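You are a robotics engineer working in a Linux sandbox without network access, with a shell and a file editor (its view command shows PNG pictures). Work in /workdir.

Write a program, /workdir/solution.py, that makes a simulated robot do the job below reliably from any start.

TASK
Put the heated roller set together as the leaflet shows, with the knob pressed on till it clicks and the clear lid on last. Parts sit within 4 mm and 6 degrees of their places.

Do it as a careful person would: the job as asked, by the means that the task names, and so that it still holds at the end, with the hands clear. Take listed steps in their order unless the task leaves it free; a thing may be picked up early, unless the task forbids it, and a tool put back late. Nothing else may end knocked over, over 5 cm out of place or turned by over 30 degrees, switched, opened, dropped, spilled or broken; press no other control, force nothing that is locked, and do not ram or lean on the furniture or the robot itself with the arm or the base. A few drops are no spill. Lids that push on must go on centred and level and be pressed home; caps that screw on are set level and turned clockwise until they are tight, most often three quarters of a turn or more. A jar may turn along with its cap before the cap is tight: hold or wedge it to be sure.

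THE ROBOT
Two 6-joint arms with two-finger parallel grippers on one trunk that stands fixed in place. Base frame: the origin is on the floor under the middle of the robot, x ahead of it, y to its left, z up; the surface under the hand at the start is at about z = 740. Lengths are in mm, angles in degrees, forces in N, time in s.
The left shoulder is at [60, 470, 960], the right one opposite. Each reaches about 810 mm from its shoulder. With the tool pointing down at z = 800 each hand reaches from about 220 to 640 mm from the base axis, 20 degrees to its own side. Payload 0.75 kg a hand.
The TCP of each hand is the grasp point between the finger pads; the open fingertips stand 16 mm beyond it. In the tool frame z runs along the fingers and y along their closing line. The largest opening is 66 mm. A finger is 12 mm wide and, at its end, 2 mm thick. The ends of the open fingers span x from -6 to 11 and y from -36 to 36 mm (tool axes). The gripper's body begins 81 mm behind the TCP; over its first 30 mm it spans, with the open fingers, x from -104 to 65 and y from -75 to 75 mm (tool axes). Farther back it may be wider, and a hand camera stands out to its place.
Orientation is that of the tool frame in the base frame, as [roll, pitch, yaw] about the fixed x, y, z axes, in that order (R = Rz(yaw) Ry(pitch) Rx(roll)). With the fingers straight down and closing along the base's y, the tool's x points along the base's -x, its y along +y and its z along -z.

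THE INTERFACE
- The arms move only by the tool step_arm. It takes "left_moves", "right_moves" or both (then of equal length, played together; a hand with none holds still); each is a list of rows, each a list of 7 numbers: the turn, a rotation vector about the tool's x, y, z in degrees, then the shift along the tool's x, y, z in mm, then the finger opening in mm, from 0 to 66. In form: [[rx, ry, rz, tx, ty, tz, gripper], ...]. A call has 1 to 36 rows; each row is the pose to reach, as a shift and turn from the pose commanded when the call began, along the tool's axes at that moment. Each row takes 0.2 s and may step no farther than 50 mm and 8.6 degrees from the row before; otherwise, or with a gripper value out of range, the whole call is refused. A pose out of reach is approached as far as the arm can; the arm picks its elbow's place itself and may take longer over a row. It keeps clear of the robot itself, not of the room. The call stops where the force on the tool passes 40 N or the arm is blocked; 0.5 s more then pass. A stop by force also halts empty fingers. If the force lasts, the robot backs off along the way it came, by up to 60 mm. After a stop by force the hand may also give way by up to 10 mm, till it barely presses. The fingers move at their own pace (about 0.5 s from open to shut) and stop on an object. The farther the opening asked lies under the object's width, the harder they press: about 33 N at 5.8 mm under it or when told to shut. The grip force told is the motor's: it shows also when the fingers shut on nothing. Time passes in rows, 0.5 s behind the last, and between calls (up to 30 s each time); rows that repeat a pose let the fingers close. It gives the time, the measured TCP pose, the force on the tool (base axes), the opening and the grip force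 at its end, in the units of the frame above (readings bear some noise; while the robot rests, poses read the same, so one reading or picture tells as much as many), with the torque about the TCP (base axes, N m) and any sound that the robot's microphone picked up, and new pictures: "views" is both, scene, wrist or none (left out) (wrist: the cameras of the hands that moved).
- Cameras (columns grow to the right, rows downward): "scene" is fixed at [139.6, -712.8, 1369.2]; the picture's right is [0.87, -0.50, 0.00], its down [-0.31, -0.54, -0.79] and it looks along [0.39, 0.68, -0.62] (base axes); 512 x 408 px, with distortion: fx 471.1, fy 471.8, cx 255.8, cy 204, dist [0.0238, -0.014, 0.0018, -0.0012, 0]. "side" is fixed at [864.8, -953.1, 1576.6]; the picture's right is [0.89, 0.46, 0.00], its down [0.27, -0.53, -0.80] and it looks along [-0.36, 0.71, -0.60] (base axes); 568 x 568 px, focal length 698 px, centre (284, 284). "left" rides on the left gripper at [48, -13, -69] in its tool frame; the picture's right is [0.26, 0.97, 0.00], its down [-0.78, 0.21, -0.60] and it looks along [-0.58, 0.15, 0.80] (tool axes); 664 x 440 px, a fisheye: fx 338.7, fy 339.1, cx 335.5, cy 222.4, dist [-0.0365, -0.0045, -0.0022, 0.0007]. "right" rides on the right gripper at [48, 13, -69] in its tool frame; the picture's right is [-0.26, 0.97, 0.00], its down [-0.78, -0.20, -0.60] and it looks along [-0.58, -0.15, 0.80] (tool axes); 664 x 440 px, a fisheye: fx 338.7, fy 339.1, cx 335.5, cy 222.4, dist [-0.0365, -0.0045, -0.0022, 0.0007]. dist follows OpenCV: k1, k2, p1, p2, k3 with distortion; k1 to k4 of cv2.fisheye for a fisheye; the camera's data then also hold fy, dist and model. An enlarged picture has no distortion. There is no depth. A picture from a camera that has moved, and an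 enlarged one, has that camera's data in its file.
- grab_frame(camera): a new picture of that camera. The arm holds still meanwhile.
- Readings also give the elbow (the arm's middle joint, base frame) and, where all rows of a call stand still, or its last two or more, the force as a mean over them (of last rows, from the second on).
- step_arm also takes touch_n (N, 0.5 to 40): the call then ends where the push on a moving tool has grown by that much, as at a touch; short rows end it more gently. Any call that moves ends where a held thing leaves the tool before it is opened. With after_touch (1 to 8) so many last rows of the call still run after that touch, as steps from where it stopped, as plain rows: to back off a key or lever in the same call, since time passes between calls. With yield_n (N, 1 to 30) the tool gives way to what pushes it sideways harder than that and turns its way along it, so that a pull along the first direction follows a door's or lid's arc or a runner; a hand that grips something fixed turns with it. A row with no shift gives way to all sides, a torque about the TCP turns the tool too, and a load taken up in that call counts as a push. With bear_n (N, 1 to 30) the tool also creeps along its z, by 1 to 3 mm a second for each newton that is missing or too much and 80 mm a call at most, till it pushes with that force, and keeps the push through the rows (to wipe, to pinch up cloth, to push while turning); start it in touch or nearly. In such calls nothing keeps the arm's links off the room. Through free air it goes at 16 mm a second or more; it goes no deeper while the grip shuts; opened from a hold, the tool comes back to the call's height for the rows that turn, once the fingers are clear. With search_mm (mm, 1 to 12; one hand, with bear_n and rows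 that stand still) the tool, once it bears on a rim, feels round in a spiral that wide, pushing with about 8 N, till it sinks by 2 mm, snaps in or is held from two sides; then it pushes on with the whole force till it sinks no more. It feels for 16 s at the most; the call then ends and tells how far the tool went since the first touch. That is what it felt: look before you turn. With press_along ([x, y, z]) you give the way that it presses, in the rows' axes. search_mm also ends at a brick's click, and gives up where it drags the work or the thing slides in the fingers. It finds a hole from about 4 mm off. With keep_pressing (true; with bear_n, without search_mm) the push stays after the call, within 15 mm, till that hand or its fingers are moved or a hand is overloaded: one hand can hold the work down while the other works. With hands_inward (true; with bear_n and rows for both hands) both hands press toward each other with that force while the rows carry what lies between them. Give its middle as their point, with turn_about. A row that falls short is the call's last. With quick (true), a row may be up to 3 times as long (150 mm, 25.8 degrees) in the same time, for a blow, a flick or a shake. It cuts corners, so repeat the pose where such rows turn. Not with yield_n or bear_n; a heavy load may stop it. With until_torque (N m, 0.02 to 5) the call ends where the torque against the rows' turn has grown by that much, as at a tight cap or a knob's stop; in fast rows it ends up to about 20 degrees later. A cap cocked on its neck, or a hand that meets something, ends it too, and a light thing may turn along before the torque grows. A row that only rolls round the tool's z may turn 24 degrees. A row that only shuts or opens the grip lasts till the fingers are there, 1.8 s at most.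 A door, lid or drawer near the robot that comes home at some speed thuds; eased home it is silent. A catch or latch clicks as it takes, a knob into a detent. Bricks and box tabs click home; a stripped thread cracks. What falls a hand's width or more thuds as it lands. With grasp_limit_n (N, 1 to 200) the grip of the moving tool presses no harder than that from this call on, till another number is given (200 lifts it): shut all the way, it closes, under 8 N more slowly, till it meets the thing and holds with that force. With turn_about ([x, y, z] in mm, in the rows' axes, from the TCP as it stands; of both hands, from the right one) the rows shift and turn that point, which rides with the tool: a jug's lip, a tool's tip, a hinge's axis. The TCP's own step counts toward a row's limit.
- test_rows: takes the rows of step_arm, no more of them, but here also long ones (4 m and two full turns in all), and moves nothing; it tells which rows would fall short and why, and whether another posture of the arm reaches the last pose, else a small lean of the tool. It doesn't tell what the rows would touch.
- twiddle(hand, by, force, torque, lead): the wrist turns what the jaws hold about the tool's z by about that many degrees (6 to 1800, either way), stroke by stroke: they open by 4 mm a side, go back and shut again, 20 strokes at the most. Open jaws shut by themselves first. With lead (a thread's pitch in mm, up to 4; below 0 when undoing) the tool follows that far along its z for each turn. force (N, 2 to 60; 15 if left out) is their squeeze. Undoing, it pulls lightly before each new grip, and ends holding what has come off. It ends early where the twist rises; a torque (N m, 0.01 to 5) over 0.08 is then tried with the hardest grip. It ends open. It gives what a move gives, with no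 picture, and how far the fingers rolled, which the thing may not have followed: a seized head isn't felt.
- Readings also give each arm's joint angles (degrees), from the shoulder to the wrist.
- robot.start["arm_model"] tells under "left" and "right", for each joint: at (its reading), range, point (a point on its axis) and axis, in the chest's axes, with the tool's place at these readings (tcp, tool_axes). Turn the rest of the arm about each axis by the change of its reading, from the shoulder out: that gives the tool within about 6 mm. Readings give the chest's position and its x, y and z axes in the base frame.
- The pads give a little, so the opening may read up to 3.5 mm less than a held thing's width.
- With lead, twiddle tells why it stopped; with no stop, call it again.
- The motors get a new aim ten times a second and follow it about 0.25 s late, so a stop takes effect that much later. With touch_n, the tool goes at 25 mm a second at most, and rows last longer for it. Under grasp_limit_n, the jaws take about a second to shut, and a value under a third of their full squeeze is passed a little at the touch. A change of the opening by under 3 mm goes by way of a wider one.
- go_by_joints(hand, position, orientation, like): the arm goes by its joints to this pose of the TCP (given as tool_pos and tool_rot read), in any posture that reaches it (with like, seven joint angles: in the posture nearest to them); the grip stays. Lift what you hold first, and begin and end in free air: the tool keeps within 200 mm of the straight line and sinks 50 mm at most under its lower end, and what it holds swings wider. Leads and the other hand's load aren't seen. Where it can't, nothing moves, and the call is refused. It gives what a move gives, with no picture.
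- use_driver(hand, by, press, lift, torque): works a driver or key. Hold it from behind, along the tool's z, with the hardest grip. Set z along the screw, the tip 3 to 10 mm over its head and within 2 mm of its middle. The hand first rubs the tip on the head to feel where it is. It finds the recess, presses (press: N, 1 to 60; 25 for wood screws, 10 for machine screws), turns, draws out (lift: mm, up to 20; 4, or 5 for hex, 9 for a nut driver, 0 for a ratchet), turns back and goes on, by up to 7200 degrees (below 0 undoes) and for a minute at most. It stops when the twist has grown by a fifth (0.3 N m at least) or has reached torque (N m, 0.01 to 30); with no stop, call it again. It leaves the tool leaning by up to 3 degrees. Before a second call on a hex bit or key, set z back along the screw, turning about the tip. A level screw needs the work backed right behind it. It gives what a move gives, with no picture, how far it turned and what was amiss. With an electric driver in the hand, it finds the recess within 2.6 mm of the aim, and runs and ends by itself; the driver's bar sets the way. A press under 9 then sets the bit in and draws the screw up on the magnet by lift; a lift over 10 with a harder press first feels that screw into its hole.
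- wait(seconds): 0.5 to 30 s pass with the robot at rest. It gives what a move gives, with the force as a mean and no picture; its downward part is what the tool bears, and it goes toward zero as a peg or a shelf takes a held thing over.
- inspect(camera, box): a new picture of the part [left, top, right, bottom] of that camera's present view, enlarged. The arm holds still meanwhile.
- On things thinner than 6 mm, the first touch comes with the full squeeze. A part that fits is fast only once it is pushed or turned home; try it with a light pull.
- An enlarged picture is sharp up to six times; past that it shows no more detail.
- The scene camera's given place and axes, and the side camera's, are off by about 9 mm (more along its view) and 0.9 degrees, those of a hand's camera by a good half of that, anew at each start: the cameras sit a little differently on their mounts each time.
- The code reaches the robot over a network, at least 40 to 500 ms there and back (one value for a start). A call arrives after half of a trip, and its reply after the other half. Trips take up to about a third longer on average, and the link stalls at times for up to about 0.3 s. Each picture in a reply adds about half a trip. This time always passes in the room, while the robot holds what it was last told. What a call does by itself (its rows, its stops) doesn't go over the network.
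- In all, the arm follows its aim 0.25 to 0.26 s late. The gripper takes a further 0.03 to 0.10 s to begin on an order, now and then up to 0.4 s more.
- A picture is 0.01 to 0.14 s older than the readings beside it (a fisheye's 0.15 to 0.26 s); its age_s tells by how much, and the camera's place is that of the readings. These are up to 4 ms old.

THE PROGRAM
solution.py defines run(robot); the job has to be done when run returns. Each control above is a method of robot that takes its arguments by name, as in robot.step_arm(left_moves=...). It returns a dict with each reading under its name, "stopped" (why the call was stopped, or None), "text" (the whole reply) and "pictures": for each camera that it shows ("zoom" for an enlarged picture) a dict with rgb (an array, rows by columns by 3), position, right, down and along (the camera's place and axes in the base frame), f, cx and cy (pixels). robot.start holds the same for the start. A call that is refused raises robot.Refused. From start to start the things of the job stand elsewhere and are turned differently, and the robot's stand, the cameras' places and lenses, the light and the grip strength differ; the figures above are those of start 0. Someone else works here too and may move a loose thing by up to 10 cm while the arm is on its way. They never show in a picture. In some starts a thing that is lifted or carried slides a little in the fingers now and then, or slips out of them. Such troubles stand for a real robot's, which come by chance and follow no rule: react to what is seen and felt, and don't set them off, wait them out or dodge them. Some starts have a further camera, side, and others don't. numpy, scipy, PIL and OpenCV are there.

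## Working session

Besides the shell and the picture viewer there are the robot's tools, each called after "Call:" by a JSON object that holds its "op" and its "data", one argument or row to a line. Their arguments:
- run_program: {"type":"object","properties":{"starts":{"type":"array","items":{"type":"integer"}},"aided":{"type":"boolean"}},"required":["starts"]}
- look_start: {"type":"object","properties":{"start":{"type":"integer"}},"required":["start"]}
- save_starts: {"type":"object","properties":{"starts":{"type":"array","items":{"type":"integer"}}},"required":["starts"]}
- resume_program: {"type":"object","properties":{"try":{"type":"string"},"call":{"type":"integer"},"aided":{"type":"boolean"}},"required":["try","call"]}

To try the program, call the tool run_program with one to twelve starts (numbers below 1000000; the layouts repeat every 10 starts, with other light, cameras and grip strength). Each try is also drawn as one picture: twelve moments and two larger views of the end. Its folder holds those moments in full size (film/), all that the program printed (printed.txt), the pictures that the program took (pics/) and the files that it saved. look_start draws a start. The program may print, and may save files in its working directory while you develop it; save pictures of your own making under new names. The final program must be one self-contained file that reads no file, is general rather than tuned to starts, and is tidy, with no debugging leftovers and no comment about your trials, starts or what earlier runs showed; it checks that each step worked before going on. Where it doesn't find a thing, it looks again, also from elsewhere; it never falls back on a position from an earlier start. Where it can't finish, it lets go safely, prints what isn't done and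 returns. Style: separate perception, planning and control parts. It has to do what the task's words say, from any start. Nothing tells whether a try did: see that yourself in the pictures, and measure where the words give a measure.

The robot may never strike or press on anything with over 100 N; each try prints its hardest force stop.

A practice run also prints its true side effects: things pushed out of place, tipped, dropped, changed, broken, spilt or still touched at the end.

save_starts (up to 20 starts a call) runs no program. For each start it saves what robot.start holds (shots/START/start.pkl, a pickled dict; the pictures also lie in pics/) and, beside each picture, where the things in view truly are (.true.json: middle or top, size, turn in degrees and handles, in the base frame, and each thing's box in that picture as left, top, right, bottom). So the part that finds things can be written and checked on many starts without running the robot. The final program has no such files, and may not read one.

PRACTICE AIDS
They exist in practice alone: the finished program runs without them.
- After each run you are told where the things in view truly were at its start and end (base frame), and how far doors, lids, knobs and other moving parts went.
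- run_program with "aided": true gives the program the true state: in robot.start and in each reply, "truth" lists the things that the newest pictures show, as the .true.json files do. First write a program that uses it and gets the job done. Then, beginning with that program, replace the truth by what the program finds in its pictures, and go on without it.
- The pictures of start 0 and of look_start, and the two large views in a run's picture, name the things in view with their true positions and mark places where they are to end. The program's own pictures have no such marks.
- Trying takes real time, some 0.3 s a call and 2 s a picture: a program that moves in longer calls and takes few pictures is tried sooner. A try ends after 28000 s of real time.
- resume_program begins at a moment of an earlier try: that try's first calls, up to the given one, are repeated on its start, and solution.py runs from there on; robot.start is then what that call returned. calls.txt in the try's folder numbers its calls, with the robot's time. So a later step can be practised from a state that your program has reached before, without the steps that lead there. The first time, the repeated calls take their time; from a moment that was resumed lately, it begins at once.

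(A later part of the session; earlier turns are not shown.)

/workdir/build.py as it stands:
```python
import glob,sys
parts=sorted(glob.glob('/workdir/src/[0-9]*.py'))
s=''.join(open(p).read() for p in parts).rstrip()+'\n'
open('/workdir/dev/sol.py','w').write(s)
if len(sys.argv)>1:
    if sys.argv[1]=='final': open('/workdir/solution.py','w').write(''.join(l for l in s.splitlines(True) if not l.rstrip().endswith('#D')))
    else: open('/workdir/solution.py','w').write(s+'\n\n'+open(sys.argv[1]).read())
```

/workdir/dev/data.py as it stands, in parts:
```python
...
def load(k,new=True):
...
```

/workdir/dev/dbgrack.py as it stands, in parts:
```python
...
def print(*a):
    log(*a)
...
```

Call:
{"op": "run_program", "data": {
  "starts": [67,68,69,70,71,72,73,74,76,105]
}}

```text
start 67: the program ran to its end; ended at 1191 s after 584 calls; force stops 0; side effects: none; picture: runs/034_start67/film.png
truly, at the start (base frame, mm): large hair roller middle [557.0, -194.0, 779.0], turned 77.0 degrees; large hair roller middle [484.0, -176.0, 779.0], turned -34.0 degrees; large hair roller middle [435.0, -265.0, 779.0], turned -62.0 degrees; large hair roller middle [723.0, -153.0, 758.0], turned -82.0 degrees; medium hair roller middle [309.0, -118.0, 771.0], turned 172.0 degrees; medium hair roller middle [314.0, -346.0, 755.0], turned 133.0 degrees; medium hair roller middle [537.0, -306.0, 779.0], turned 135.0 degrees; small hair roller middle [570.0, -410.0, 771.0], turned 80.0 degrees; small hair roller middle [359.0, -111.0, 779.0], turned -166.0 degrees; small hair roller middle [627.0, -256.0, 779.0], turned 19.0 degrees; clip rack middle [383.0, -17.0, 761.0], turned 0.0 degrees; claw clip middle [390.0, 338.0, 767.0], turned -7.0 degrees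; claw clip middle [303.0, -23.0, 759.0], turned 74.0 degrees; claw clip middle [477.0, -112.0, 767.0], turned 93.0 degrees; claw clip middle [542.0, -101.0, 767.0], turned -27.0 degrees; clear heater lid middle [548.0, 362.0, 800.0], turned -83.0 degrees
truly, at the end (base frame, mm): large hair roller middle [620.0, 96.0, 824.0], turned 106.0 degrees; large hair roller middle [619.0, -20.0, 824.0], turned 69.0 degrees; large hair roller middle [620.0, 39.0, 824.0], turned 1.0 degrees; large hair roller middle [620.0, 155.0, 824.0], turned -150.0 degrees; medium hair roller middle [567.0, 53.0, 824.0], turned -143.0 degrees; medium hair roller middle [567.0, 158.0, 824.0], turned -95.0 degrees; medium hair roller middle [567.0, 105.0, 824.0], turned -136.0 degrees; small hair roller middle [517.0, 104.0, 824.0], turned 51.0 degrees; small hair roller middle [518.0, 52.0, 824.0], turned -166.0 degrees; small hair roller middle [518.0, 157.0, 824.0], turned -176.0 degrees; clip rack middle [546.0, -13.0, 806.0], turned -90.0 degrees; claw clip middle [513.0, -14.0, 818.0], turned -90.0 degrees; claw clip middle [536.0, -14.0, 818.0], turned -90.0 degrees; claw clip middle [579.0, -12.0, 818.0], turned 91.0 degrees; claw clip middle [557.0, -14.0, 818.0], turned -90.0 degrees; clear heater lid middle [570.0, 69.0, 836.0], turned -90.0 degrees
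setbacks 1 jams 0 [584 p144] The set is put together. [584 p144] real 1199 s

start 68: the program ran to its end; ended at 1172 s after 580 calls; force stops 0; side effects: none; picture: runs/034_start68/film.png
truly, at the start (base frame, mm): large hair roller middle [651.0, -162.0, 779.0], turned 70.0 degrees; large hair roller middle [410.0, -305.0, 779.0], turned 86.0 degrees; large hair roller middle [525.0, -99.0, 779.0], turned -67.0 degrees; large hair roller middle [422.0, -369.0, 771.0], turned -123.0 degrees; medium hair roller middle [452.0, -119.0, 779.0], turned -28.0 degrees; medium hair roller middle [469.0, -216.0, 779.0], turned 106.0 degrees; medium hair roller middle [564.0, -346.0, 771.0], turned 154.0 degrees; small hair roller middle [312.0, 74.0, 771.0], turned -79.0 degrees; small hair roller middle [573.0, -270.0, 779.0], turned -177.0 degrees; small hair roller middle [313.0, -209.0, 771.0], turned 135.0 degrees; clip rack middle [368.0, -52.0, 761.0], turned -109.0 degrees; claw clip middle [342.0, 434.0, 767.0], turned 15.0 degrees; claw clip middle [372.0, 52.0, 767.0], turned 5.0 degrees; claw clip middle [345.0, 286.0, 767.0], turned -70.0 degrees; claw clip middle [577.0, 228.0, 767.0], turned 178.0 degrees; clear heater lid middle [545.0, 338.0, 800.0], turned 0.0 degrees
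truly, at the end (base frame, mm): large hair roller middle [620.0, 155.0, 824.0], turned 158.0 degrees; large hair roller middle [620.0, -19.0, 824.0], turned -124.0 degrees; large hair roller middle [621.0, 40.0, 824.0], turned -67.0 degrees; large hair roller middle [620.0, 98.0, 824.0], turned -95.0 degrees; medium hair roller middle [568.0, 52.0, 824.0], turned 2.0 degrees; medium hair roller middle [568.0, 105.0, 824.0], turned -165.0 degrees; medium hair roller middle [568.0, 158.0, 824.0], turned -131.0 degrees; small hair roller middle [517.0, 52.0, 824.0], turned 56.0 degrees; small hair roller middle [518.0, 158.0, 824.0], turned -117.0 degrees; small hair roller middle [518.0, 105.0, 824.0], turned -139.0 degrees; clip rack middle [546.0, -11.0, 806.0], turned -90.0 degrees; claw clip middle [535.0, -12.0, 818.0], turned -90.0 degrees; claw clip middle [579.0, -11.0, 818.0], turned -89.0 degrees; claw clip middle [557.0, -12.0, 818.0], turned -90.0 degrees; claw clip middle [513.0, -11.0, 818.0], turned 91.0 degrees; clear heater lid middle [570.0, 69.0, 836.0], turned -90.0 degrees
setbacks 0 jams 0 [580 p130] The set is put together. [580 p130] real 1162 s

start 69: the program ran to its end; ended at 1172 s after 593 calls; force stops 0; side effects: none; picture: runs/034_start69/film.png
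truly, at the start (base frame, mm): large hair roller middle [430.0, -126.0, 779.0], turned -117.0 degrees; large hair roller middle [314.0, -259.0, 771.0], turned -6.0 degrees; large hair roller middle [587.0, -280.0, 779.0], turned 13.0 degrees; large hair roller middle [585.0, -221.0, 779.0], turned 13.0 degrees; medium hair roller middle [435.0, -352.0, 771.0], turned 146.0 degrees; medium hair roller middle [407.0, -51.0, 779.0], turned 96.0 degrees; medium hair roller middle [328.0, -358.0, 771.0], turned -67.0 degrees; small hair roller middle [323.0, -3.0, 771.0], turned -176.0 degrees; small hair roller middle [500.0, -296.0, 779.0], turned 151.0 degrees; small hair roller middle [514.0, -112.0, 779.0], turned -6.0 degrees; clip rack middle [372.0, 63.0, 761.0], turned -110.0 degrees; claw clip middle [421.0, 242.0, 767.0], turned -146.0 degrees; claw clip middle [379.0, 360.0, 767.0], turned -172.0 degrees; claw clip middle [321.0, 391.0, 759.0], turned 100.0 degrees; claw clip middle [320.0, 221.0, 759.0], turned 171.0 degrees; clear heater lid middle [565.0, 356.0, 800.0], turned -99.0 degrees
truly, at the end (base frame, mm): large hair roller middle [620.0, 39.0, 824.0], turned -102.0 degrees; large hair roller middle [620.0, 97.0, 824.0], turned 30.0 degrees; large hair roller middle [621.0, 155.0, 824.0], turned -152.0 degrees; large hair roller middle [620.0, -18.0, 824.0], turned 73.0 degrees; medium hair roller middle [567.0, 158.0, 824.0], turned 161.0 degrees; medium hair roller middle [567.0, 52.0, 824.0], turned 140.0 degrees; medium hair roller middle [567.0, 105.0, 824.0], turned -12.0 degrees; small hair roller middle [517.0, 52.0, 824.0], turned -86.0 degrees; small hair roller middle [516.0, 158.0, 824.0], turned -178.0 degrees; small hair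 roller middle [517.0, 105.0, 824.0], turned 54.0 degrees; clip rack middle [544.0, -11.0, 806.0], turned -90.0 degrees; claw clip middle [534.0, -11.0, 818.0], turned -90.0 degrees; claw clip middle [556.0, -12.0, 818.0], turned -91.0 degrees; claw clip middle [512.0, -12.0, 818.0], turned -90.0 degrees; claw clip middle [578.0, -11.0, 818.0], turned 90.0 degrees; clear heater lid middle [570.0, 69.0, 836.0], turned -90.0 degrees
setbacks 1 jams 0 [593 p160] The set is put together. [593 p160] real 1231 s

start 70: the program ran to its end; ended at 1230 s after 578 calls; force stops 0; side effects: none; picture: runs/034_start70/film.png
truly, at the start (base frame, mm): large hair roller middle [561.0, -350.0, 771.0], turned -102.0 degrees; large hair roller middle [729.0, -191.0, 758.0], turned -101.0 degrees; large hair roller middle [455.0, -190.0, 779.0], turned -10.0 degrees; large hair roller middle [443.0, -368.0, 771.0], turned 4.0 degrees; medium hair roller middle [641.0, -239.0, 779.0], turned -177.0 degrees; medium hair roller middle [321.0, 186.0, 771.0], turned 23.0 degrees; medium hair roller middle [563.0, -238.0, 779.0], turned 49.0 degrees; small hair roller middle [320.0, -216.0, 771.0], turned -49.0 degrees; small hair roller middle [371.0, -369.0, 752.0], turned 10.0 degrees; small hair roller middle [601.0, -166.0, 779.0], turned -5.0 degrees; clip rack middle [407.0, -106.0, 761.0], turned -96.0 degrees; claw clip middle [371.0, 124.0, 767.0], turned 3.0 degrees; claw clip middle [327.0, 53.0, 759.0], turned -104.0 degrees; claw clip middle [578.0, 267.0, 767.0], turned 130.0 degrees; claw clip middle [408.0, 36.0, 767.0], turned -127.0 degrees; clear heater lid middle [546.0, 384.0, 800.0], turned -179.0 degrees
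truly, at the end (base frame, mm): large hair roller middle [619.0, -19.0, 824.0], turned -131.0 degrees; large hair roller middle [621.0, 155.0, 824.0], turned -69.0 degrees; large hair roller middle [620.0, 39.0, 824.0], turned -101.0 degrees; large hair roller middle [620.0, 98.0, 824.0], turned -101.0 degrees; medium hair roller middle [567.0, 106.0, 824.0], turned -88.0 degrees; medium hair roller middle [567.0, 52.0, 824.0], turned -113.0 degrees; medium hair roller middle [567.0, 158.0, 824.0], turned 173.0 degrees; small hair roller middle [517.0, 106.0, 824.0], turned 40.0 degrees; small hair roller middle [517.0, 159.0, 824.0], turned 165.0 degrees; small hair roller middle [517.0, 53.0, 824.0], turned 54.0 degrees; clip rack middle [545.0, -11.0, 806.0], turned -90.0 degrees; claw clip middle [579.0, -11.0, 818.0], turned -90.0 degrees; claw clip middle [557.0, -11.0, 818.0], turned -90.0 degrees; claw clip middle [513.0, -11.0, 818.0], turned 90.0 degrees; claw clip middle [534.0, -10.0, 818.0], turned 90.0 degrees; clear heater lid middle [569.0, 69.0, 836.0], turned -90.0 degrees
setbacks 0 jams 1 [578 p145] The set is put together. [578 p145] real 1207 s

start 71: the program ran to its end; ended at 1161 s after 551 calls; force stops 0; side effects: none; picture: runs/034_start71/film.png
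truly, at the start (base frame, mm): large hair roller middle [726.0, -198.0, 758.0], turned -92.0 degrees; large hair roller middle [366.0, -304.0, 779.0], turned -31.0 degrees; large hair roller middle [600.0, -100.0, 779.0], turned 134.0 degrees; large hair roller middle [399.0, -125.0, 779.0], turned -85.0 degrees; medium hair roller middle [427.0, -351.0, 771.0], turned -17.0 degrees; medium hair roller middle [614.0, -371.0, 771.0], turned 151.0 degrees; medium hair roller middle [584.0, -296.0, 779.0], turned 22.0 degrees; small hair roller middle [306.0, -100.0, 752.0], turned -87.0 degrees; small hair roller middle [368.0, -365.0, 771.0], turned 24.0 degrees; small hair roller middle [444.0, -249.0, 779.0], turned 7.0 degrees; clip rack middle [397.0, 36.0, 761.0], turned 165.0 degrees; claw clip middle [374.0, 137.0, 767.0], turned -107.0 degrees; claw clip middle [307.0, -18.0, 749.0], turned 91.0 degrees; claw clip middle [310.0, 127.0, 759.0], turned 67.0 degrees; claw clip middle [321.0, 296.0, 759.0], turned -11.0 degrees; clear heater lid middle [550.0, 375.0, 800.0], turned -64.0 degrees
truly, at the end (base frame, mm): large hair roller middle [620.0, 155.0, 824.0], turned -84.0 degrees; large hair roller middle [621.0, 40.0, 824.0], turned 44.0 degrees; large hair roller middle [620.0, 98.0, 824.0], turned -106.0 degrees; large hair roller middle [620.0, -20.0, 824.0], turned -114.0 degrees; medium hair roller middle [566.0, 105.0, 824.0], turned 27.0 degrees; medium hair roller middle [568.0, 159.0, 824.0], turned -179.0 degrees; medium hair roller middle [568.0, 53.0, 824.0], turned -38.0 degrees; small hair roller middle [517.0, 105.0, 824.0], turned 125.0 degrees; small hair roller middle [517.0, 158.0, 824.0], turned 39.0 degrees; small hair roller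 middle [517.0, 52.0, 824.0], turned -37.0 degrees; clip rack middle [546.0, -12.0, 806.0], turned -90.0 degrees; claw clip middle [535.0, -11.0, 818.0], turned -90.0 degrees; claw clip middle [556.0, -12.0, 818.0], turned -90.0 degrees; claw clip middle [513.0, -12.0, 818.0], turned -90.0 degrees; claw clip middle [580.0, -12.0, 818.0], turned 89.0 degrees; clear heater lid middle [570.0, 69.0, 836.0], turned -90.0 degrees
setbacks 0 jams 0 [551 p140] The set is put together. [551 p140] real 1133 s

start 72: the program ran to its end; ended at 1507 s after 721 calls; force stops 0; side effects: none; picture: runs/034_start72/film.png
truly, at the start (base frame, mm): large hair roller middle [328.0, -348.0, 771.0], turned -53.0 degrees; large hair roller middle [315.0, -124.0, 771.0], turned 48.0 degrees; large hair roller middle [397.0, -127.0, 779.0], turned -47.0 degrees; large hair roller middle [518.0, -157.0, 779.0], turned 168.0 degrees; medium hair roller middle [561.0, -386.0, 771.0], turned 136.0 degrees; medium hair roller middle [639.0, -198.0, 779.0], turned -106.0 degrees; medium hair roller middle [500.0, -234.0, 779.0], turned 34.0 degrees; small hair roller middle [389.0, -352.0, 771.0], turned -138.0 degrees; small hair roller middle [507.0, -101.0, 779.0], turned -144.0 degrees; small hair roller middle [605.0, -270.0, 779.0], turned 73.0 degrees; clip rack middle [344.0, 157.0, 761.0], turned -102.0 degrees; claw clip middle [303.0, 377.0, 759.0], turned 80.0 degrees; claw clip middle [353.0, 14.0, 767.0], turned 134.0 degrees; claw clip middle [311.0, -64.0, 759.0], turned 60.0 degrees; claw clip middle [321.0, 67.0, 759.0], turned 3.0 degrees; clear heater lid middle [567.0, 429.0, 800.0], turned -105.0 degrees
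truly, at the end (base frame, mm): large hair roller middle [621.0, 97.0, 824.0], turned -11.0 degrees; large hair roller middle [619.0, -19.0, 824.0], turned 19.0 degrees; large hair roller middle [619.0, 40.0, 824.0], turned 13.0 degrees; large hair roller middle [621.0, 155.0, 824.0], turned -134.0 degrees; medium hair roller middle [567.0, 52.0, 824.0], turned 75.0 degrees; medium hair roller middle [568.0, 158.0, 824.0], turned -36.0 degrees; medium hair roller middle [567.0, 106.0, 824.0], turned -86.0 degrees; small hair roller middle [517.0, 159.0, 824.0], turned 177.0 degrees; small hair roller middle [518.0, 106.0, 824.0], turned -111.0 degrees; small hair roller middle [517.0, 53.0, 824.0], turned 146.0 degrees; clip rack middle [545.0, -11.0, 806.0], turned -90.0 degrees; claw clip middle [512.0, -10.0, 818.0], turned -90.0 degrees; claw clip middle [535.0, -11.0, 818.0], turned -91.0 degrees; claw clip middle [579.0, -10.0, 818.0], turned -90.0 degrees; claw clip middle [557.0, -10.0, 818.0], turned -91.0 degrees; clear heater lid middle [571.0, 69.0, 836.0], turned 90.0 degrees
setbacks 2 jams 3 [721 p185] The set is put together. [721 p185] real 1528 s

start 73: the program ran to its end; ended at 1204 s after 588 calls; force stops 0; side effects: none; picture: runs/034_start73/film.png
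truly, at the start (base frame, mm): large hair roller middle [393.0, 101.0, 779.0], turned 172.0 degrees; large hair roller middle [533.0, -378.0, 758.0], turned -9.0 degrees; large hair roller middle [517.0, -262.0, 779.0], turned -57.0 degrees; large hair roller middle [316.0, -263.0, 771.0], turned 28.0 degrees; medium hair roller middle [613.0, -317.0, 779.0], turned 94.0 degrees; medium hair roller middle [322.0, 71.0, 771.0], turned 79.0 degrees; medium hair roller middle [418.0, -420.0, 771.0], turned 77.0 degrees; small hair roller middle [425.0, -264.0, 779.0], turned 26.0 degrees; small hair roller middle [386.0, -152.0, 779.0], turned 72.0 degrees; small hair roller middle [594.0, -227.0, 779.0], turned 74.0 degrees; clip rack middle [383.0, -17.0, 761.0], turned 0.0 degrees; claw clip middle [312.0, 425.0, 759.0], turned -149.0 degrees; claw clip middle [374.0, 422.0, 767.0], turned 81.0 degrees; claw clip middle [314.0, -92.0, 759.0], turned -146.0 degrees; claw clip middle [321.0, 123.0, 759.0], turned -100.0 degrees; clear heater lid middle [545.0, 338.0, 800.0], turned 0.0 degrees
truly, at the end (base frame, mm): large hair roller middle [619.0, 39.0, 824.0], turned -84.0 degrees; large hair roller middle [619.0, -19.0, 824.0], turned -138.0 degrees; large hair roller middle [620.0, 97.0, 824.0], turned -74.0 degrees; large hair roller middle [620.0, 155.0, 824.0], turned 57.0 degrees; medium hair roller middle [566.0, 158.0, 824.0], turned -41.0 degrees; medium hair roller middle [567.0, 52.0, 824.0], turned -161.0 degrees; medium hair roller middle [567.0, 106.0, 824.0], turned 78.0 degrees; small hair roller middle [517.0, 52.0, 824.0], turned -19.0 degrees; small hair roller middle [517.0, 105.0, 824.0], turned 114.0 degrees; small hair roller middle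 [517.0, 158.0, 824.0], turned -121.0 degrees; clip rack middle [545.0, -13.0, 806.0], turned -90.0 degrees; claw clip middle [511.0, -11.0, 818.0], turned 90.0 degrees; claw clip middle [556.0, -14.0, 818.0], turned 90.0 degrees; claw clip middle [579.0, -12.0, 818.0], turned 90.0 degrees; claw clip middle [535.0, -12.0, 818.0], turned 90.0 degrees; clear heater lid middle [569.0, 69.0, 836.0], turned -90.0 degrees
setbacks 0 jams 1 [588 p128] The set is put together. [588 p128] real 1147 s

start 74: the program ran to its end; ended at 1137 s after 610 calls; force stops 0; side effects: none; picture: runs/034_start74/film.png
truly, at the start (base frame, mm): large hair roller middle [595.0, -377.0, 771.0], turned 73.0 degrees; large hair roller middle [620.0, -170.0, 779.0], turned -82.0 degrees; large hair roller middle [596.0, -282.0, 779.0], turned 13.0 degrees; large hair roller middle [383.0, -361.0, 771.0], turned -160.0 degrees; medium hair roller middle [314.0, -73.0, 771.0], turned -45.0 degrees; medium hair roller middle [564.0, -172.0, 779.0], turned 4.0 degrees; medium hair roller middle [488.0, -192.0, 779.0], turned -22.0 degrees; small hair roller middle [436.0, -209.0, 779.0], turned 60.0 degrees; small hair roller middle [443.0, -102.0, 779.0], turned -149.0 degrees; small hair roller middle [596.0, -92.0, 779.0], turned -139.0 degrees; clip rack middle [392.0, 37.0, 761.0], turned -1.0 degrees; claw clip middle [352.0, 255.0, 767.0], turned -14.0 degrees; claw clip middle [305.0, 70.0, 749.0], turned -77.0 degrees; claw clip middle [312.0, -115.0, 749.0], turned -104.0 degrees; claw clip middle [307.0, 177.0, 749.0], turned 114.0 degrees; clear heater lid middle [571.0, 405.0, 799.0], turned 170.0 degrees
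truly, at the end (base frame, mm): large hair roller middle [620.0, -18.0, 824.0], turned 118.0 degrees; large hair roller middle [619.0, 155.0, 824.0], turned -7.0 degrees; large hair roller middle [619.0, 98.0, 824.0], turned 86.0 degrees; large hair roller middle [619.0, 39.0, 824.0], turned -102.0 degrees; medium hair roller middle [566.0, 52.0, 824.0], turned 30.0 degrees; medium hair roller middle [566.0, 158.0, 824.0], turned 19.0 degrees; medium hair roller middle [566.0, 105.0, 824.0], turned 38.0 degrees; small hair roller middle [517.0, 106.0, 824.0], turned 29.0 degrees; small hair roller middle [517.0, 51.0, 824.0], turned -120.0 degrees; small hair roller middle [517.0, 158.0, 824.0], turned -64.0 degrees; clip rack middle [545.0, -12.0, 806.0], turned -90.0 degrees; claw clip middle [558.0, -12.0, 818.0], turned -90.0 degrees; claw clip middle [534.0, -12.0, 818.0], turned 91.0 degrees; claw clip middle [579.0, -11.0, 818.0], turned 90.0 degrees; claw clip middle [511.0, -13.0, 818.0], turned -89.0 degrees; clear heater lid middle [570.0, 69.0, 836.0], turned -90.0 degrees
setbacks 0 jams 0 [610 p164] The set is put together. [610 p164] real 1221 s

start 76: the program ran to its end; ended at 1765 s after 759 calls; force stops 0; side effects: hr clip2 on the floor; picture: runs/034_start76/film.png
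truly, at the start (base frame, mm): large hair roller middle [596.0, -99.0, 779.0], turned 159.0 degrees; large hair roller middle [466.0, -189.0, 779.0], turned 179.0 degrees; large hair roller middle [550.0, -351.0, 771.0], turned -153.0 degrees; large hair roller middle [634.0, -373.0, 758.0], turned 4.0 degrees; medium hair roller middle [483.0, -261.0, 779.0], turned 106.0 degrees; medium hair roller middle [501.0, -423.0, 771.0], turned -129.0 degrees; medium hair roller middle [639.0, -154.0, 779.0], turned 22.0 degrees; small hair roller middle [580.0, -214.0, 779.0], turned -84.0 degrees; small hair roller middle [391.0, -146.0, 779.0], turned 32.0 degrees; small hair roller middle [384.0, -67.0, 779.0], turned -165.0 degrees; clip rack middle [338.0, 11.0, 761.0], turned -124.0 degrees; claw clip middle [378.0, 174.0, 767.0], turned -14.0 degrees; claw clip middle [386.0, 257.0, 767.0], turned 22.0 degrees; claw clip middle [341.0, 96.0, 767.0], turned -145.0 degrees; claw clip middle [318.0, 155.0, 759.0], turned -1.0 degrees; clear heater lid middle [536.0, 386.0, 800.0], turned -75.0 degrees
truly, at the end (base frame, mm): large hair roller middle [620.0, 97.0, 824.0], turned -96.0 degrees; large hair roller middle [620.0, 39.0, 824.0], turned 165.0 degrees; large hair roller middle [620.0, -19.0, 824.0], turned -47.0 degrees; large hair roller middle [621.0, 155.0, 824.0], turned 50.0 degrees; medium hair roller middle [568.0, 105.0, 824.0], turned 166.0 degrees; medium hair roller middle [568.0, 52.0, 824.0], turned -144.0 degrees; medium hair roller middle [568.0, 157.0, 824.0], turned 112.0 degrees; small hair roller middle [516.0, 158.0, 824.0], turned -67.0 degrees; small hair roller middle [518.0, 105.0, 824.0], turned 77.0 degrees; small hair roller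 middle [518.0, 52.0, 824.0], turned -150.0 degrees; clip rack middle [546.0, -12.0, 806.0], turned 90.0 degrees; claw clip middle [558.0, -11.0, 818.0], turned -90.0 degrees; claw clip middle [535.0, -11.0, 818.0], turned 90.0 degrees; claw clip middle [326.0, 166.0, 9.0], turned 87.0 degrees; claw clip middle [580.0, -12.0, 818.0], turned -89.0 degrees; clear heater lid middle [536.0, 386.0, 800.0], turned -75.0 degrees
setbacks 6 jams 0 [759 p243] Not in place: 1 x clip, 1 x lid. Last trouble: no clip is to be seen. [759 p243] real 1576 s

start 105: the program ran to its end; ended at 1339 s after 656 calls; force stops 0; side effects: none; picture: runs/034_start105/film.png
truly, at the start (base frame, mm): large hair roller middle [699.0, -237.0, 779.0], turned -14.0 degrees; large hair roller middle [352.0, -172.0, 771.0], turned 122.0 degrees; large hair roller middle [522.0, -439.0, 771.0], turned 4.0 degrees; large hair roller middle [417.0, -91.0, 779.0], turned -52.0 degrees; medium hair roller middle [403.0, -399.0, 771.0], turned 134.0 degrees; medium hair roller middle [667.0, -161.0, 779.0], turned 52.0 degrees; medium hair roller middle [561.0, -253.0, 779.0], turned 142.0 degrees; small hair roller middle [539.0, -157.0, 779.0], turned 131.0 degrees; small hair roller middle [479.0, -369.0, 779.0], turned -59.0 degrees; small hair roller middle [424.0, 110.0, 779.0], turned 123.0 degrees; clip rack middle [387.0, 172.0, 761.0], turned -96.0 degrees; claw clip middle [443.0, 343.0, 767.0], turned 93.0 degrees; claw clip middle [355.0, 280.0, 749.0], turned -107.0 degrees; claw clip middle [354.0, 395.0, 749.0], turned -90.0 degrees; claw clip middle [392.0, -34.0, 767.0], turned -108.0 degrees; clear heater lid middle [627.0, 309.0, 800.0], turned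 100.0 degrees
truly, at the end (base frame, mm): large hair roller middle [670.0, 105.0, 824.0], turned 105.0 degrees; large hair roller middle [670.0, -69.0, 824.0], turned 48.0 degrees; large hair roller middle [670.0, -11.0, 824.0], turned -55.0 degrees; large hair roller middle [670.0, 48.0, 824.0], turned -7.0 degrees; medium hair roller middle [617.0, 2.0, 824.0], turned 96.0 degrees; medium hair roller middle [617.0, 107.0, 824.0], turned 152.0 degrees; medium hair roller middle [618.0, 55.0, 824.0], turned -138.0 degrees; small hair roller middle [567.0, 108.0, 824.0], turned 152.0 degrees; small hair roller middle [567.0, 55.0, 824.0], turned -132.0 degrees; small hair roller middle [567.0, 2.0, 824.0], turned -148.0 degrees; clip rack middle [595.0, -62.0, 806.0], turned 90.0 degrees; claw clip middle [608.0, -62.0, 818.0], turned 90.0 degrees; claw clip middle [563.0, -61.0, 818.0], turned 91.0 degrees; claw clip middle [585.0, -61.0, 818.0], turned 90.0 degrees; claw clip middle [629.0, -62.0, 818.0], turned -89.0 degrees; clear heater lid middle [620.0, 18.0, 836.0], turned 90.0 degrees
setbacks 0 jams 0 [656 p164] The set is put together. [656 p164] real 1354 s
```

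```bash
cd /workdir; awk '/plan 11 clip/{on=1} on' runs/034_start76/log.txt | grep -v "  heater\|  over\|  all" | cut -c1-220 | head -90; for s in 67 69 72 70 73; do echo == $s; grep -n "SETBACK\|JAM\|TEXT" runs/034_start$s/log.txt | cut -c1-200; done
```

```text
[423 p107] plan 11 clip at [324 158 758] 2.4 direct
[426 p108] pick clip at [324 158 758] right lean 56 [-1.3 -1.   0.8 -0.4  2.1 -1.7] 0.87
[431 p108]   width 17.6 [-0.2 -0.6 -0.2  0.2 -0.1  0.2]
[433 p109]   hold [-0.6  0.3  0.1  0.1 -1.5 -0.2] 0.71 w 17.6
[436 p110]   hold [ 0.4  0.1  0.2 -0.2 -0.6 -0.2] 0.80 w 17.6
[441 p110]   at 14 [ 0.  -0.2 13.3 -0.2  0.   0. ]
[442 p110]   at 0 [ 0.4 -1.1 -0.1 -0.8 -0.1  0.1]
[443 p110] TEXT heard: thud, thud
[445 p111]   left [0.9 0.1 0.3] 0.98
[445 p111] plan 12 clip at [346  99 766] 1.6 direct
[448 p112] pick clip at [346  99 766] right lean 52 [ 2.7 -0.4 -0.2  0.4  0.2  0.5] 0.10
[458 p118] examined clip at [346  99 766] [  5.8  -5.   -2.7 -20.5  -5.9  52.6] t20 0.22
[458 p118] SETBACK: 12 Setback("the clip at [352  94 763] isn't as it seemed")
[495 p136] stock lid at [541 390 799] t0 0.89; clip at [391 260 767] t1 0.98; clip at [384 177 767] t0 0.96; knob at [330 237 753] t86 0.94 [12, 13, 14, 15, 16]
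[495 p136] plan 12 clip at [384 177 767] 1.8 direct
[497 p137] pick clip at [384 177 767] right lean 51 [-1.4 -0.2  0.  -0.2  0.5 -0.6] 0.94
[500 p137]   width 17.6 [-0.4  1.5  0.2  0.1  0.4 -0.3]
[502 p138]   hold [-0.8  0.7  0.1  0.  -0.9 -0.6] 0.74 w 17.6
[504 p139]   hold [ 0.3  0.   0.3 -0.2  0.1 -0.1] 0.82 w 17.6
[511 p139]   at 14 [-0.5 -1.4  8.5 -0.4  0.1  0.1]
[512 p139]   at 0 [ 1.6  0.9  0.  -0.2 -0.1  0.1]
[515 p140]   left [0.8 0.4 0.6] 0.79
[515 p140] plan 13 clip at [391 260 767] 1.1 direct
[518 p141] pick clip at [391 260 767] left lean 52 [ 0.2 -0.1 -0.1  1.3  0.8  0.8] 0.95
[523 p141]   width 17.6 [-0.8  0.1  0.8  0.2 -0.5  0.3]
[525 p142]   hold [-0.7 -0.  -0.1 -0.7 -2.2  0.7] 0.75 w 17.6
[528 p143]   hold [ 0.7  0.  -0.6 -0.2  1.4  0.6] 0.72 w 17.6
[530 p143]   at 14 [-0.8 -0.2 13.8  0.2  0.3 -0.2]
[531 p143]   at 0 [-0.5 -0.4  1.7 -0.2  0.1 -0.1]
[534 p144]   left [0.8 0.3 0.5] 0.72
[534 p144] SETBACK: 14 Setback('no clip is to be seen')
[573 p162] stock lid at [541 390 799] t0 0.93; knob at [329 237 752] t81 0.94 [14, 15, 16]
[573 p162] SETBACK: 14 Setback('no clip is to be seen')
[610 p180] stock lid at [541 390 799] t0 0.84; knob at [331 237 752] t85 0.94 [14, 15, 16]
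[610 p180] SETBACK: 14 Setback('no clip is to be seen')
[647 p198] stock lid at [541 390 798] t0 0.93; knob at [331 237 753] t87 0.89 [14, 15, 16]
[647 p198] SETBACK: 14 Setback('no clip is to be seen')
[686 p216] stock lid at [541 390 799] t0 0.96; knob at [330 237 752] t83 0.95 [14, 15, 16]
[686 p216] SETBACK: 14 Setback('no clip is to be seen')
[723 p234] stock lid at [541 390 799] t0 0.90; knob at [331 237 753] t85 0.93 [14, 15, 16]
[723 p234] plan 15 knob at [331 237 753] 1.8 direct
[733 p240] examined knob at [331 237 753] [-0.6 -0.2  1.4 -2.6  4.1  1.1] t81 0.81
[733 p240] plan 15 knob at [330 237 754] 1.0 direct
[736 p241] pick knob at [330 237 754] left lean 36 [-2.3 -0.5  0.9 -0.  -0.9  0.8] 0.92
[741 p241]   width 25.7 [ 0.   2.  -1.1  0.5  0.4  0.2]
[743 p242]   hold [ 1.4  1.5 -1.2 -0.3 -0.7 -0.3] 0.92 w 25.7
[746 p243]   hold [ 0.2  0.3  0.4 -0.1 -1.1 -0.1] 0.93 w 25.7
[752 p243]   at 4 [ 0.1  0.6  4.6  0.2  0.  -0. ]
[753 p243] TEXT heard: snap
[753 p243]   at 0 [ 0.4 -0.2  3.8  0.  -0.3  0. ]
[754 p243]   at -3 [ 0.4 -0.3  2.9 -0.3 -0.4  0.3]
[759 p243] Not in place: 1 x clip, 1 x lid. Last trouble: no clip is to be seen.
[759 p243] real 1576 s
== 67
55:[181 p53] TEXT heard: thud | stopped in row 34 (right hand): the held thing left the tool; the commanded pose is now the measured one
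56:[181 p53] SETBACK: 0 Stopped('stopped in row 34 (right hand): the held thing left the tool; the commanded pose is now the measured one')
230:[548 p137] TEXT heard: snap
== 69
81:[235 p73] TEXT stopped in row 13 (right hand): the held thing left the tool; the commanded pose is now the measured one
82:[235 p73] SETBACK: 5 Stopped('stopped in row 13 (right hand): the held thing left the tool; the commanded pose is now the measured one')
226:[558 p153] TEXT heard: snap
== 72
29:[123 p43] TEXT stopped in row 12 (right hand): the held thing left the tool; the commanded pose is now the measured one
30:[123 p43] SETBACK: 1 Stopped('stopped in row 12 (right hand): the held thing left the tool; the commanded pose is now the measured one')
173:[434 p118] SETBACK: 10 Setback("the rack at [544 -10 811] doesn't sit in its place")
228:[576 p158]   JAM 10.3
237:[590 p159]   JAM 9.8
246:[603 p160]   JAM 10.1
285:[681 p178] TEXT heard: snap
== 70
173:[387 p101]   JAM 6.6
253:[527 p134] TEXT heard: snap
== 73
219:[508 p110]   JAM 20.3
242:[549 p121] TEXT heard: snap
```

```bash
cd /workdir/dev; OMP_NUM_THREADS=1 python3 tr.py 034 76 107 108n 109n 110n; sed -n 420,447p ../runs/034_start76/calls.txt | cut -c1-200
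```

```text
420 901.7 s step_arm
421 903.2 s step_arm
422 904.9 s step_arm
423 905.9 s step_arm
424 914.3 s step_arm
425 916.7 s step_arm
426 917.6 s step_arm
427 919.2 s step_arm
428 920.6 s step_arm
429 921.8 s step_arm
430 923.0 s step_arm
431 924.2 s step_arm
432 925.5 s step_arm
433 926.5 s step_arm
434 935.3 s step_arm
435 937.6 s step_arm
436 938.6 s step_arm
437 939.9 s step_arm
438 941.1 s step_arm
439 942.3 s step_arm
440 943.4 s step_arm
441 944.6 s step_arm
442 945.8 s step_arm
443 946.9 s step_arm
444 948.6 s step_arm
445 949.6 s step_arm
446 958.1 s step_arm
447 961.4 s step_arm
```

View /workdir/dev/m.png

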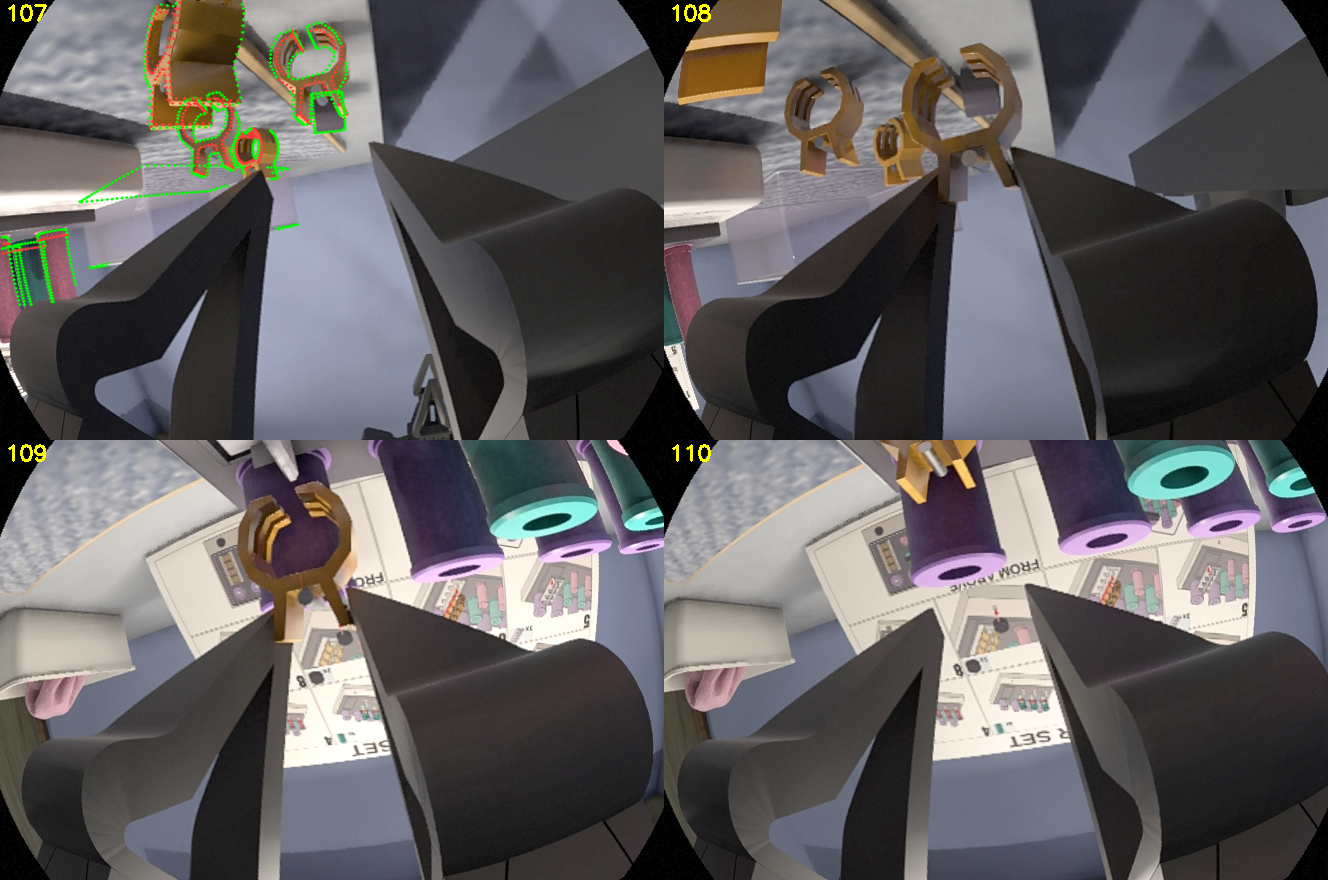

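```bash
cd /workdir/dev; OMP_NUM_THREADS=1 python3 tr.py 034 76 106 108 111 112n; cat tr.py; ls ../runs/034_start76/film
```

```text
from data import *
KINDS={x.name:x for x in (LARGE,MEDIUM,SMALL,CLIP,RACK,KNOB,LID)}
class Trace:
    def __init__(s,n,k=''):
        s.dir=sorted(glob.glob('/workdir/runs/%03d_start%s'%(n,k if k!='' else '*')))[0]; s.__dict__.update(pickle.load(open(s.dir+'/trace.pkl','rb')))
    def pic(s,i,final=False):
        p=s.pics[i]; S=s.end if final else p['state']
        d=dict(p['data'],rgb=cv2.imread(s.dir+'/p%03d.jpg'%i)[...,::-1].copy())
        x=Picture(d,ArmModel(p['side'],S['errors'][p['side']=='right']),p['joints'],p['opening']); x.S=p['state']; x.H=S['heater']; return x
    def bench(s,S):
        B=Bench(S['heater']); B.leaflet=S['leaflet']; B.frame=S.get('frame',S['heater'])
        for n,T,sh,pl in S['parts']: p=Part(KINDS[n],T,sh); p.place=pl; B.parts.append(p)
        return B,[ArmModel(a,e) for a,e in zip(SIDE_SIGN,S['errors'])]
    def view(s,i,scale=1,over=True,gamma=0.7):
        p=s.pic(i); S=p.S; im=overlay(p,[],np.eye(4),scale,gamma)
        if over:
            for k,(n,T,sh,pl) in enumerate(S['parts']):
                if k==S['held']: T=p.tool@S['in_hand']
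                im=overlay(p,KINDS[n].features,T,scale,im=im)
        cv2.putText(im,str(i),(5,20),0,0.7,(255,255,0),2); return im
if __name__=='__main__':
    a=sys.argv[1:]; t=Trace(int(a[0]),a[1]); idx=[x for x in a[2:]]
    save(tile([t.view(int(i.rstrip('n')),over=not i.endswith('n')) for i in idx],2))
00_0s.png
01_51s.png
02_112s.png
03_166s.png
04_279s.png
05_397s.png
06_614s.png
07_853s.png
08_1061s.png
09_1246s.png
10_1535s.png
11_1765s.png
```

View /workdir/dev/m.png

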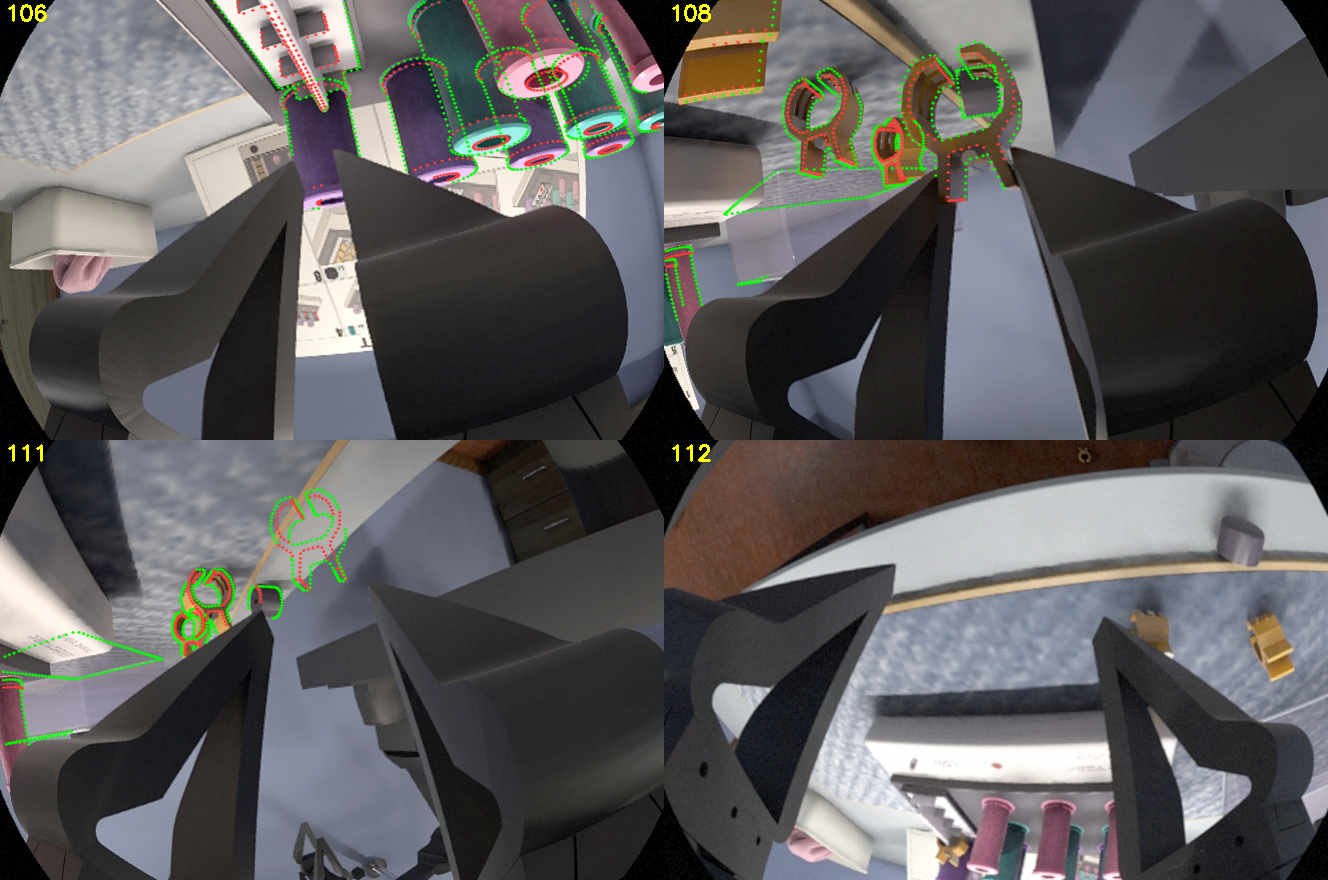

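```bash
cd /workdir; cat > solution.py <<'E'
def run(robot):
    robot.grab_frame(camera="scene")
E
```

```text
(no output)
```

Call:
{"op": "resume_program", "data": {
  "try": "034_start76",
  "call": 441
}}

```text
start 76: the program ran to its end; ended at 945 s after 1 calls; force stops 0; side effects: hr clip3 is still touched; hr clip3 does not stay where it was left; picture: runs/035_start76/film.png
truly, at the start (base frame, mm): large hair roller middle [596.0, -99.0, 779.0], turned 159.0 degrees; large hair roller middle [466.0, -189.0, 779.0], turned 179.0 degrees; large hair roller middle [550.0, -351.0, 771.0], turned -153.0 degrees; large hair roller middle [634.0, -373.0, 758.0], turned 4.0 degrees; medium hair roller middle [483.0, -261.0, 779.0], turned 106.0 degrees; medium hair roller middle [501.0, -423.0, 771.0], turned -129.0 degrees; medium hair roller middle [639.0, -154.0, 779.0], turned 22.0 degrees; small hair roller middle [580.0, -214.0, 779.0], turned -84.0 degrees; small hair roller middle [391.0, -146.0, 779.0], turned 32.0 degrees; small hair roller middle [384.0, -67.0, 779.0], turned -165.0 degrees; clip rack middle [338.0, 11.0, 761.0], turned -124.0 degrees; claw clip middle [378.0, 174.0, 767.0], turned -14.0 degrees; claw clip middle [386.0, 257.0, 767.0], turned 22.0 degrees; claw clip middle [341.0, 96.0, 767.0], turned -145.0 degrees; claw clip middle [318.0, 155.0, 759.0], turned -1.0 degrees; clear heater lid middle [536.0, 386.0, 800.0], turned -75.0 degrees
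truly, at the end (base frame, mm): large hair roller middle [619.0, 97.0, 824.0], turned -96.0 degrees; large hair roller middle [620.0, 39.0, 824.0], turned 165.0 degrees; large hair roller middle [620.0, -19.0, 824.0], turned -47.0 degrees; large hair roller middle [621.0, 155.0, 824.0], turned 50.0 degrees; medium hair roller middle [567.0, 105.0, 824.0], turned 166.0 degrees; medium hair roller middle [567.0, 52.0, 824.0], turned -144.0 degrees; medium hair roller middle [567.0, 158.0, 824.0], turned 112.0 degrees; small hair roller middle [516.0, 158.0, 824.0], turned -67.0 degrees; small hair roller middle [518.0, 105.0, 824.0], turned 76.0 degrees; small hair roller middle [518.0, 52.0, 824.0], turned -150.0 degrees; clip rack middle [545.0, -11.0, 806.0], turned 90.0 degrees; claw clip middle [378.0, 174.0, 767.0], turned -14.0 degrees; claw clip middle [386.0, 257.0, 767.0], turned 22.0 degrees; claw clip middle [340.0, 96.0, 767.0], turned -145.0 degrees; claw clip middle [579.0, -12.0, 830.0], turned -90.0 degrees; clear heater lid middle [536.0, 386.0, 800.0], turned -75.0 degrees
```

```bash
cd /workdir; python3 build.py final
```

```text
(no output)
```

```bash
cd /workdir; cat > solution.py <<'E'
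import pickle, numpy as np
def show(tag, r):
    t = r.get("truth")
    things = t["things"] if isinstance(t, dict) else t
    print(tag, r["clock"], r.get("heard"), r["right_tool_pos"], r["right_elbow"], r["left_tool_pos"], [(x["centre"], x["tilt"]) for x in things or [] if "claw" in x["name"]])
def run(robot):
    calls = pickle.load(open("/workdir/runs/034_start76/trace.pkl", "rb"))["calls"]
    show("start", robot.grab_frame(camera="scene"))
    for k in (441, 442, 443):
        n, a, _ = calls[k]
        r = getattr(robot, n)(**dict(a, views="scene"))
        show(k + 1, r)
E
```

```text
(no output)
```

Call:
{"op": "resume_program", "data": {
  "try": "034_start76",
  "call": 441,
  "aided": true
}}

```text
start 76: the program crashed; ended at 945 s after 1 calls; force stops 0; side effects: hr clip3 is still touched; hr clip3 does not stay where it was left; picture: runs/036_start76/film.png
truly, at the start (base frame, mm): large hair roller middle [596.0, -99.0, 779.0], turned 159.0 degrees; large hair roller middle [466.0, -189.0, 779.0], turned 179.0 degrees; large hair roller middle [550.0, -351.0, 771.0], turned -153.0 degrees; large hair roller middle [634.0, -373.0, 758.0], turned 4.0 degrees; medium hair roller middle [483.0, -261.0, 779.0], turned 106.0 degrees; medium hair roller middle [501.0, -423.0, 771.0], turned -129.0 degrees; medium hair roller middle [639.0, -154.0, 779.0], turned 22.0 degrees; small hair roller middle [580.0, -214.0, 779.0], turned -84.0 degrees; small hair roller middle [391.0, -146.0, 779.0], turned 32.0 degrees; small hair roller middle [384.0, -67.0, 779.0], turned -165.0 degrees; clip rack middle [338.0, 11.0, 761.0], turned -124.0 degrees; claw clip middle [378.0, 174.0, 767.0], turned -14.0 degrees; claw clip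 middle [386.0, 257.0, 767.0], turned 22.0 degrees; claw clip middle [341.0, 96.0, 767.0], turned -145.0 degrees; claw clip middle [318.0, 155.0, 759.0], turned -1.0 degrees; clear heater lid middle [536.0, 386.0, 800.0], turned -75.0 degrees
truly, at the end (base frame, mm): large hair roller middle [619.0, 97.0, 824.0], turned -96.0 degrees; large hair roller middle [620.0, 39.0, 824.0], turned 165.0 degrees; large hair roller middle [620.0, -19.0, 824.0], turned -47.0 degrees; large hair roller middle [621.0, 155.0, 824.0], turned 50.0 degrees; medium hair roller middle [567.0, 105.0, 824.0], turned 166.0 degrees; medium hair roller middle [567.0, 52.0, 824.0], turned -144.0 degrees; medium hair roller middle [567.0, 158.0, 824.0], turned 112.0 degrees; small hair roller middle [516.0, 158.0, 824.0], turned -67.0 degrees; small hair roller middle [518.0, 105.0, 824.0], turned 76.0 degrees; small hair roller middle [518.0, 52.0, 824.0], turned -150.0 degrees; clip rack middle [545.0, -11.0, 806.0], turned 90.0 degrees; claw clip middle [378.0, 174.0, 767.0], turned -14.0 degrees; claw clip middle [386.0, 257.0, 767.0], turned 22.0 degrees; claw clip middle [340.0, 96.0, 767.0], turned -145.0 degrees; claw clip middle [579.0, -12.0, 830.0], turned -90.0 degrees; clear heater lid middle [536.0, 386.0, 800.0], turned -75.0 degrees
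Traceback (most recent call last):
  File "solution.py", line 8, in run
    show("start", robot.grab_frame(camera="scene"))
    ~~~~^^^^^^^^^^^^^^^^^^^^^^^^^^^^^^^^^^^^^^^^^^^
  File "solution.py", line 5, in show
    print(tag, r["clock"], r.get("heard"), r["right_tool_pos"], r["right_elbow"], r["left_tool_pos"], [(x["centre"], x["tilt"]) for x in things or [] if "claw" in x["name"]])
               ~^^^^^^^^^
KeyError: 'clock'
```

```bash
cd /workdir; python3 build.py final
```

```text
(no output)
```

```bash
cd /workdir; cat > solution.py <<'E'
import pickle, numpy as np
def show(tag, r):
    t = r.get("truth")
    things = t["things"] if isinstance(t, dict) else t
    print(tag, r.get("clock"), r.get("heard"), r.get("right_tool_pos"), r.get("right_elbow"), r.get("left_tool_pos"), [(x["centre"], x.get("tilt")) for x in things or [] if "claw" in x["name"]])
def run(robot):
    calls = pickle.load(open("/workdir/runs/034_start76/trace.pkl", "rb"))["calls"]
    for k in (441, 442, 443):
        n, a, _ = calls[k]
        r = getattr(robot, n)(**dict(a, views="scene"))
        show(k + 1, r)
E
```

```text
(no output)
```

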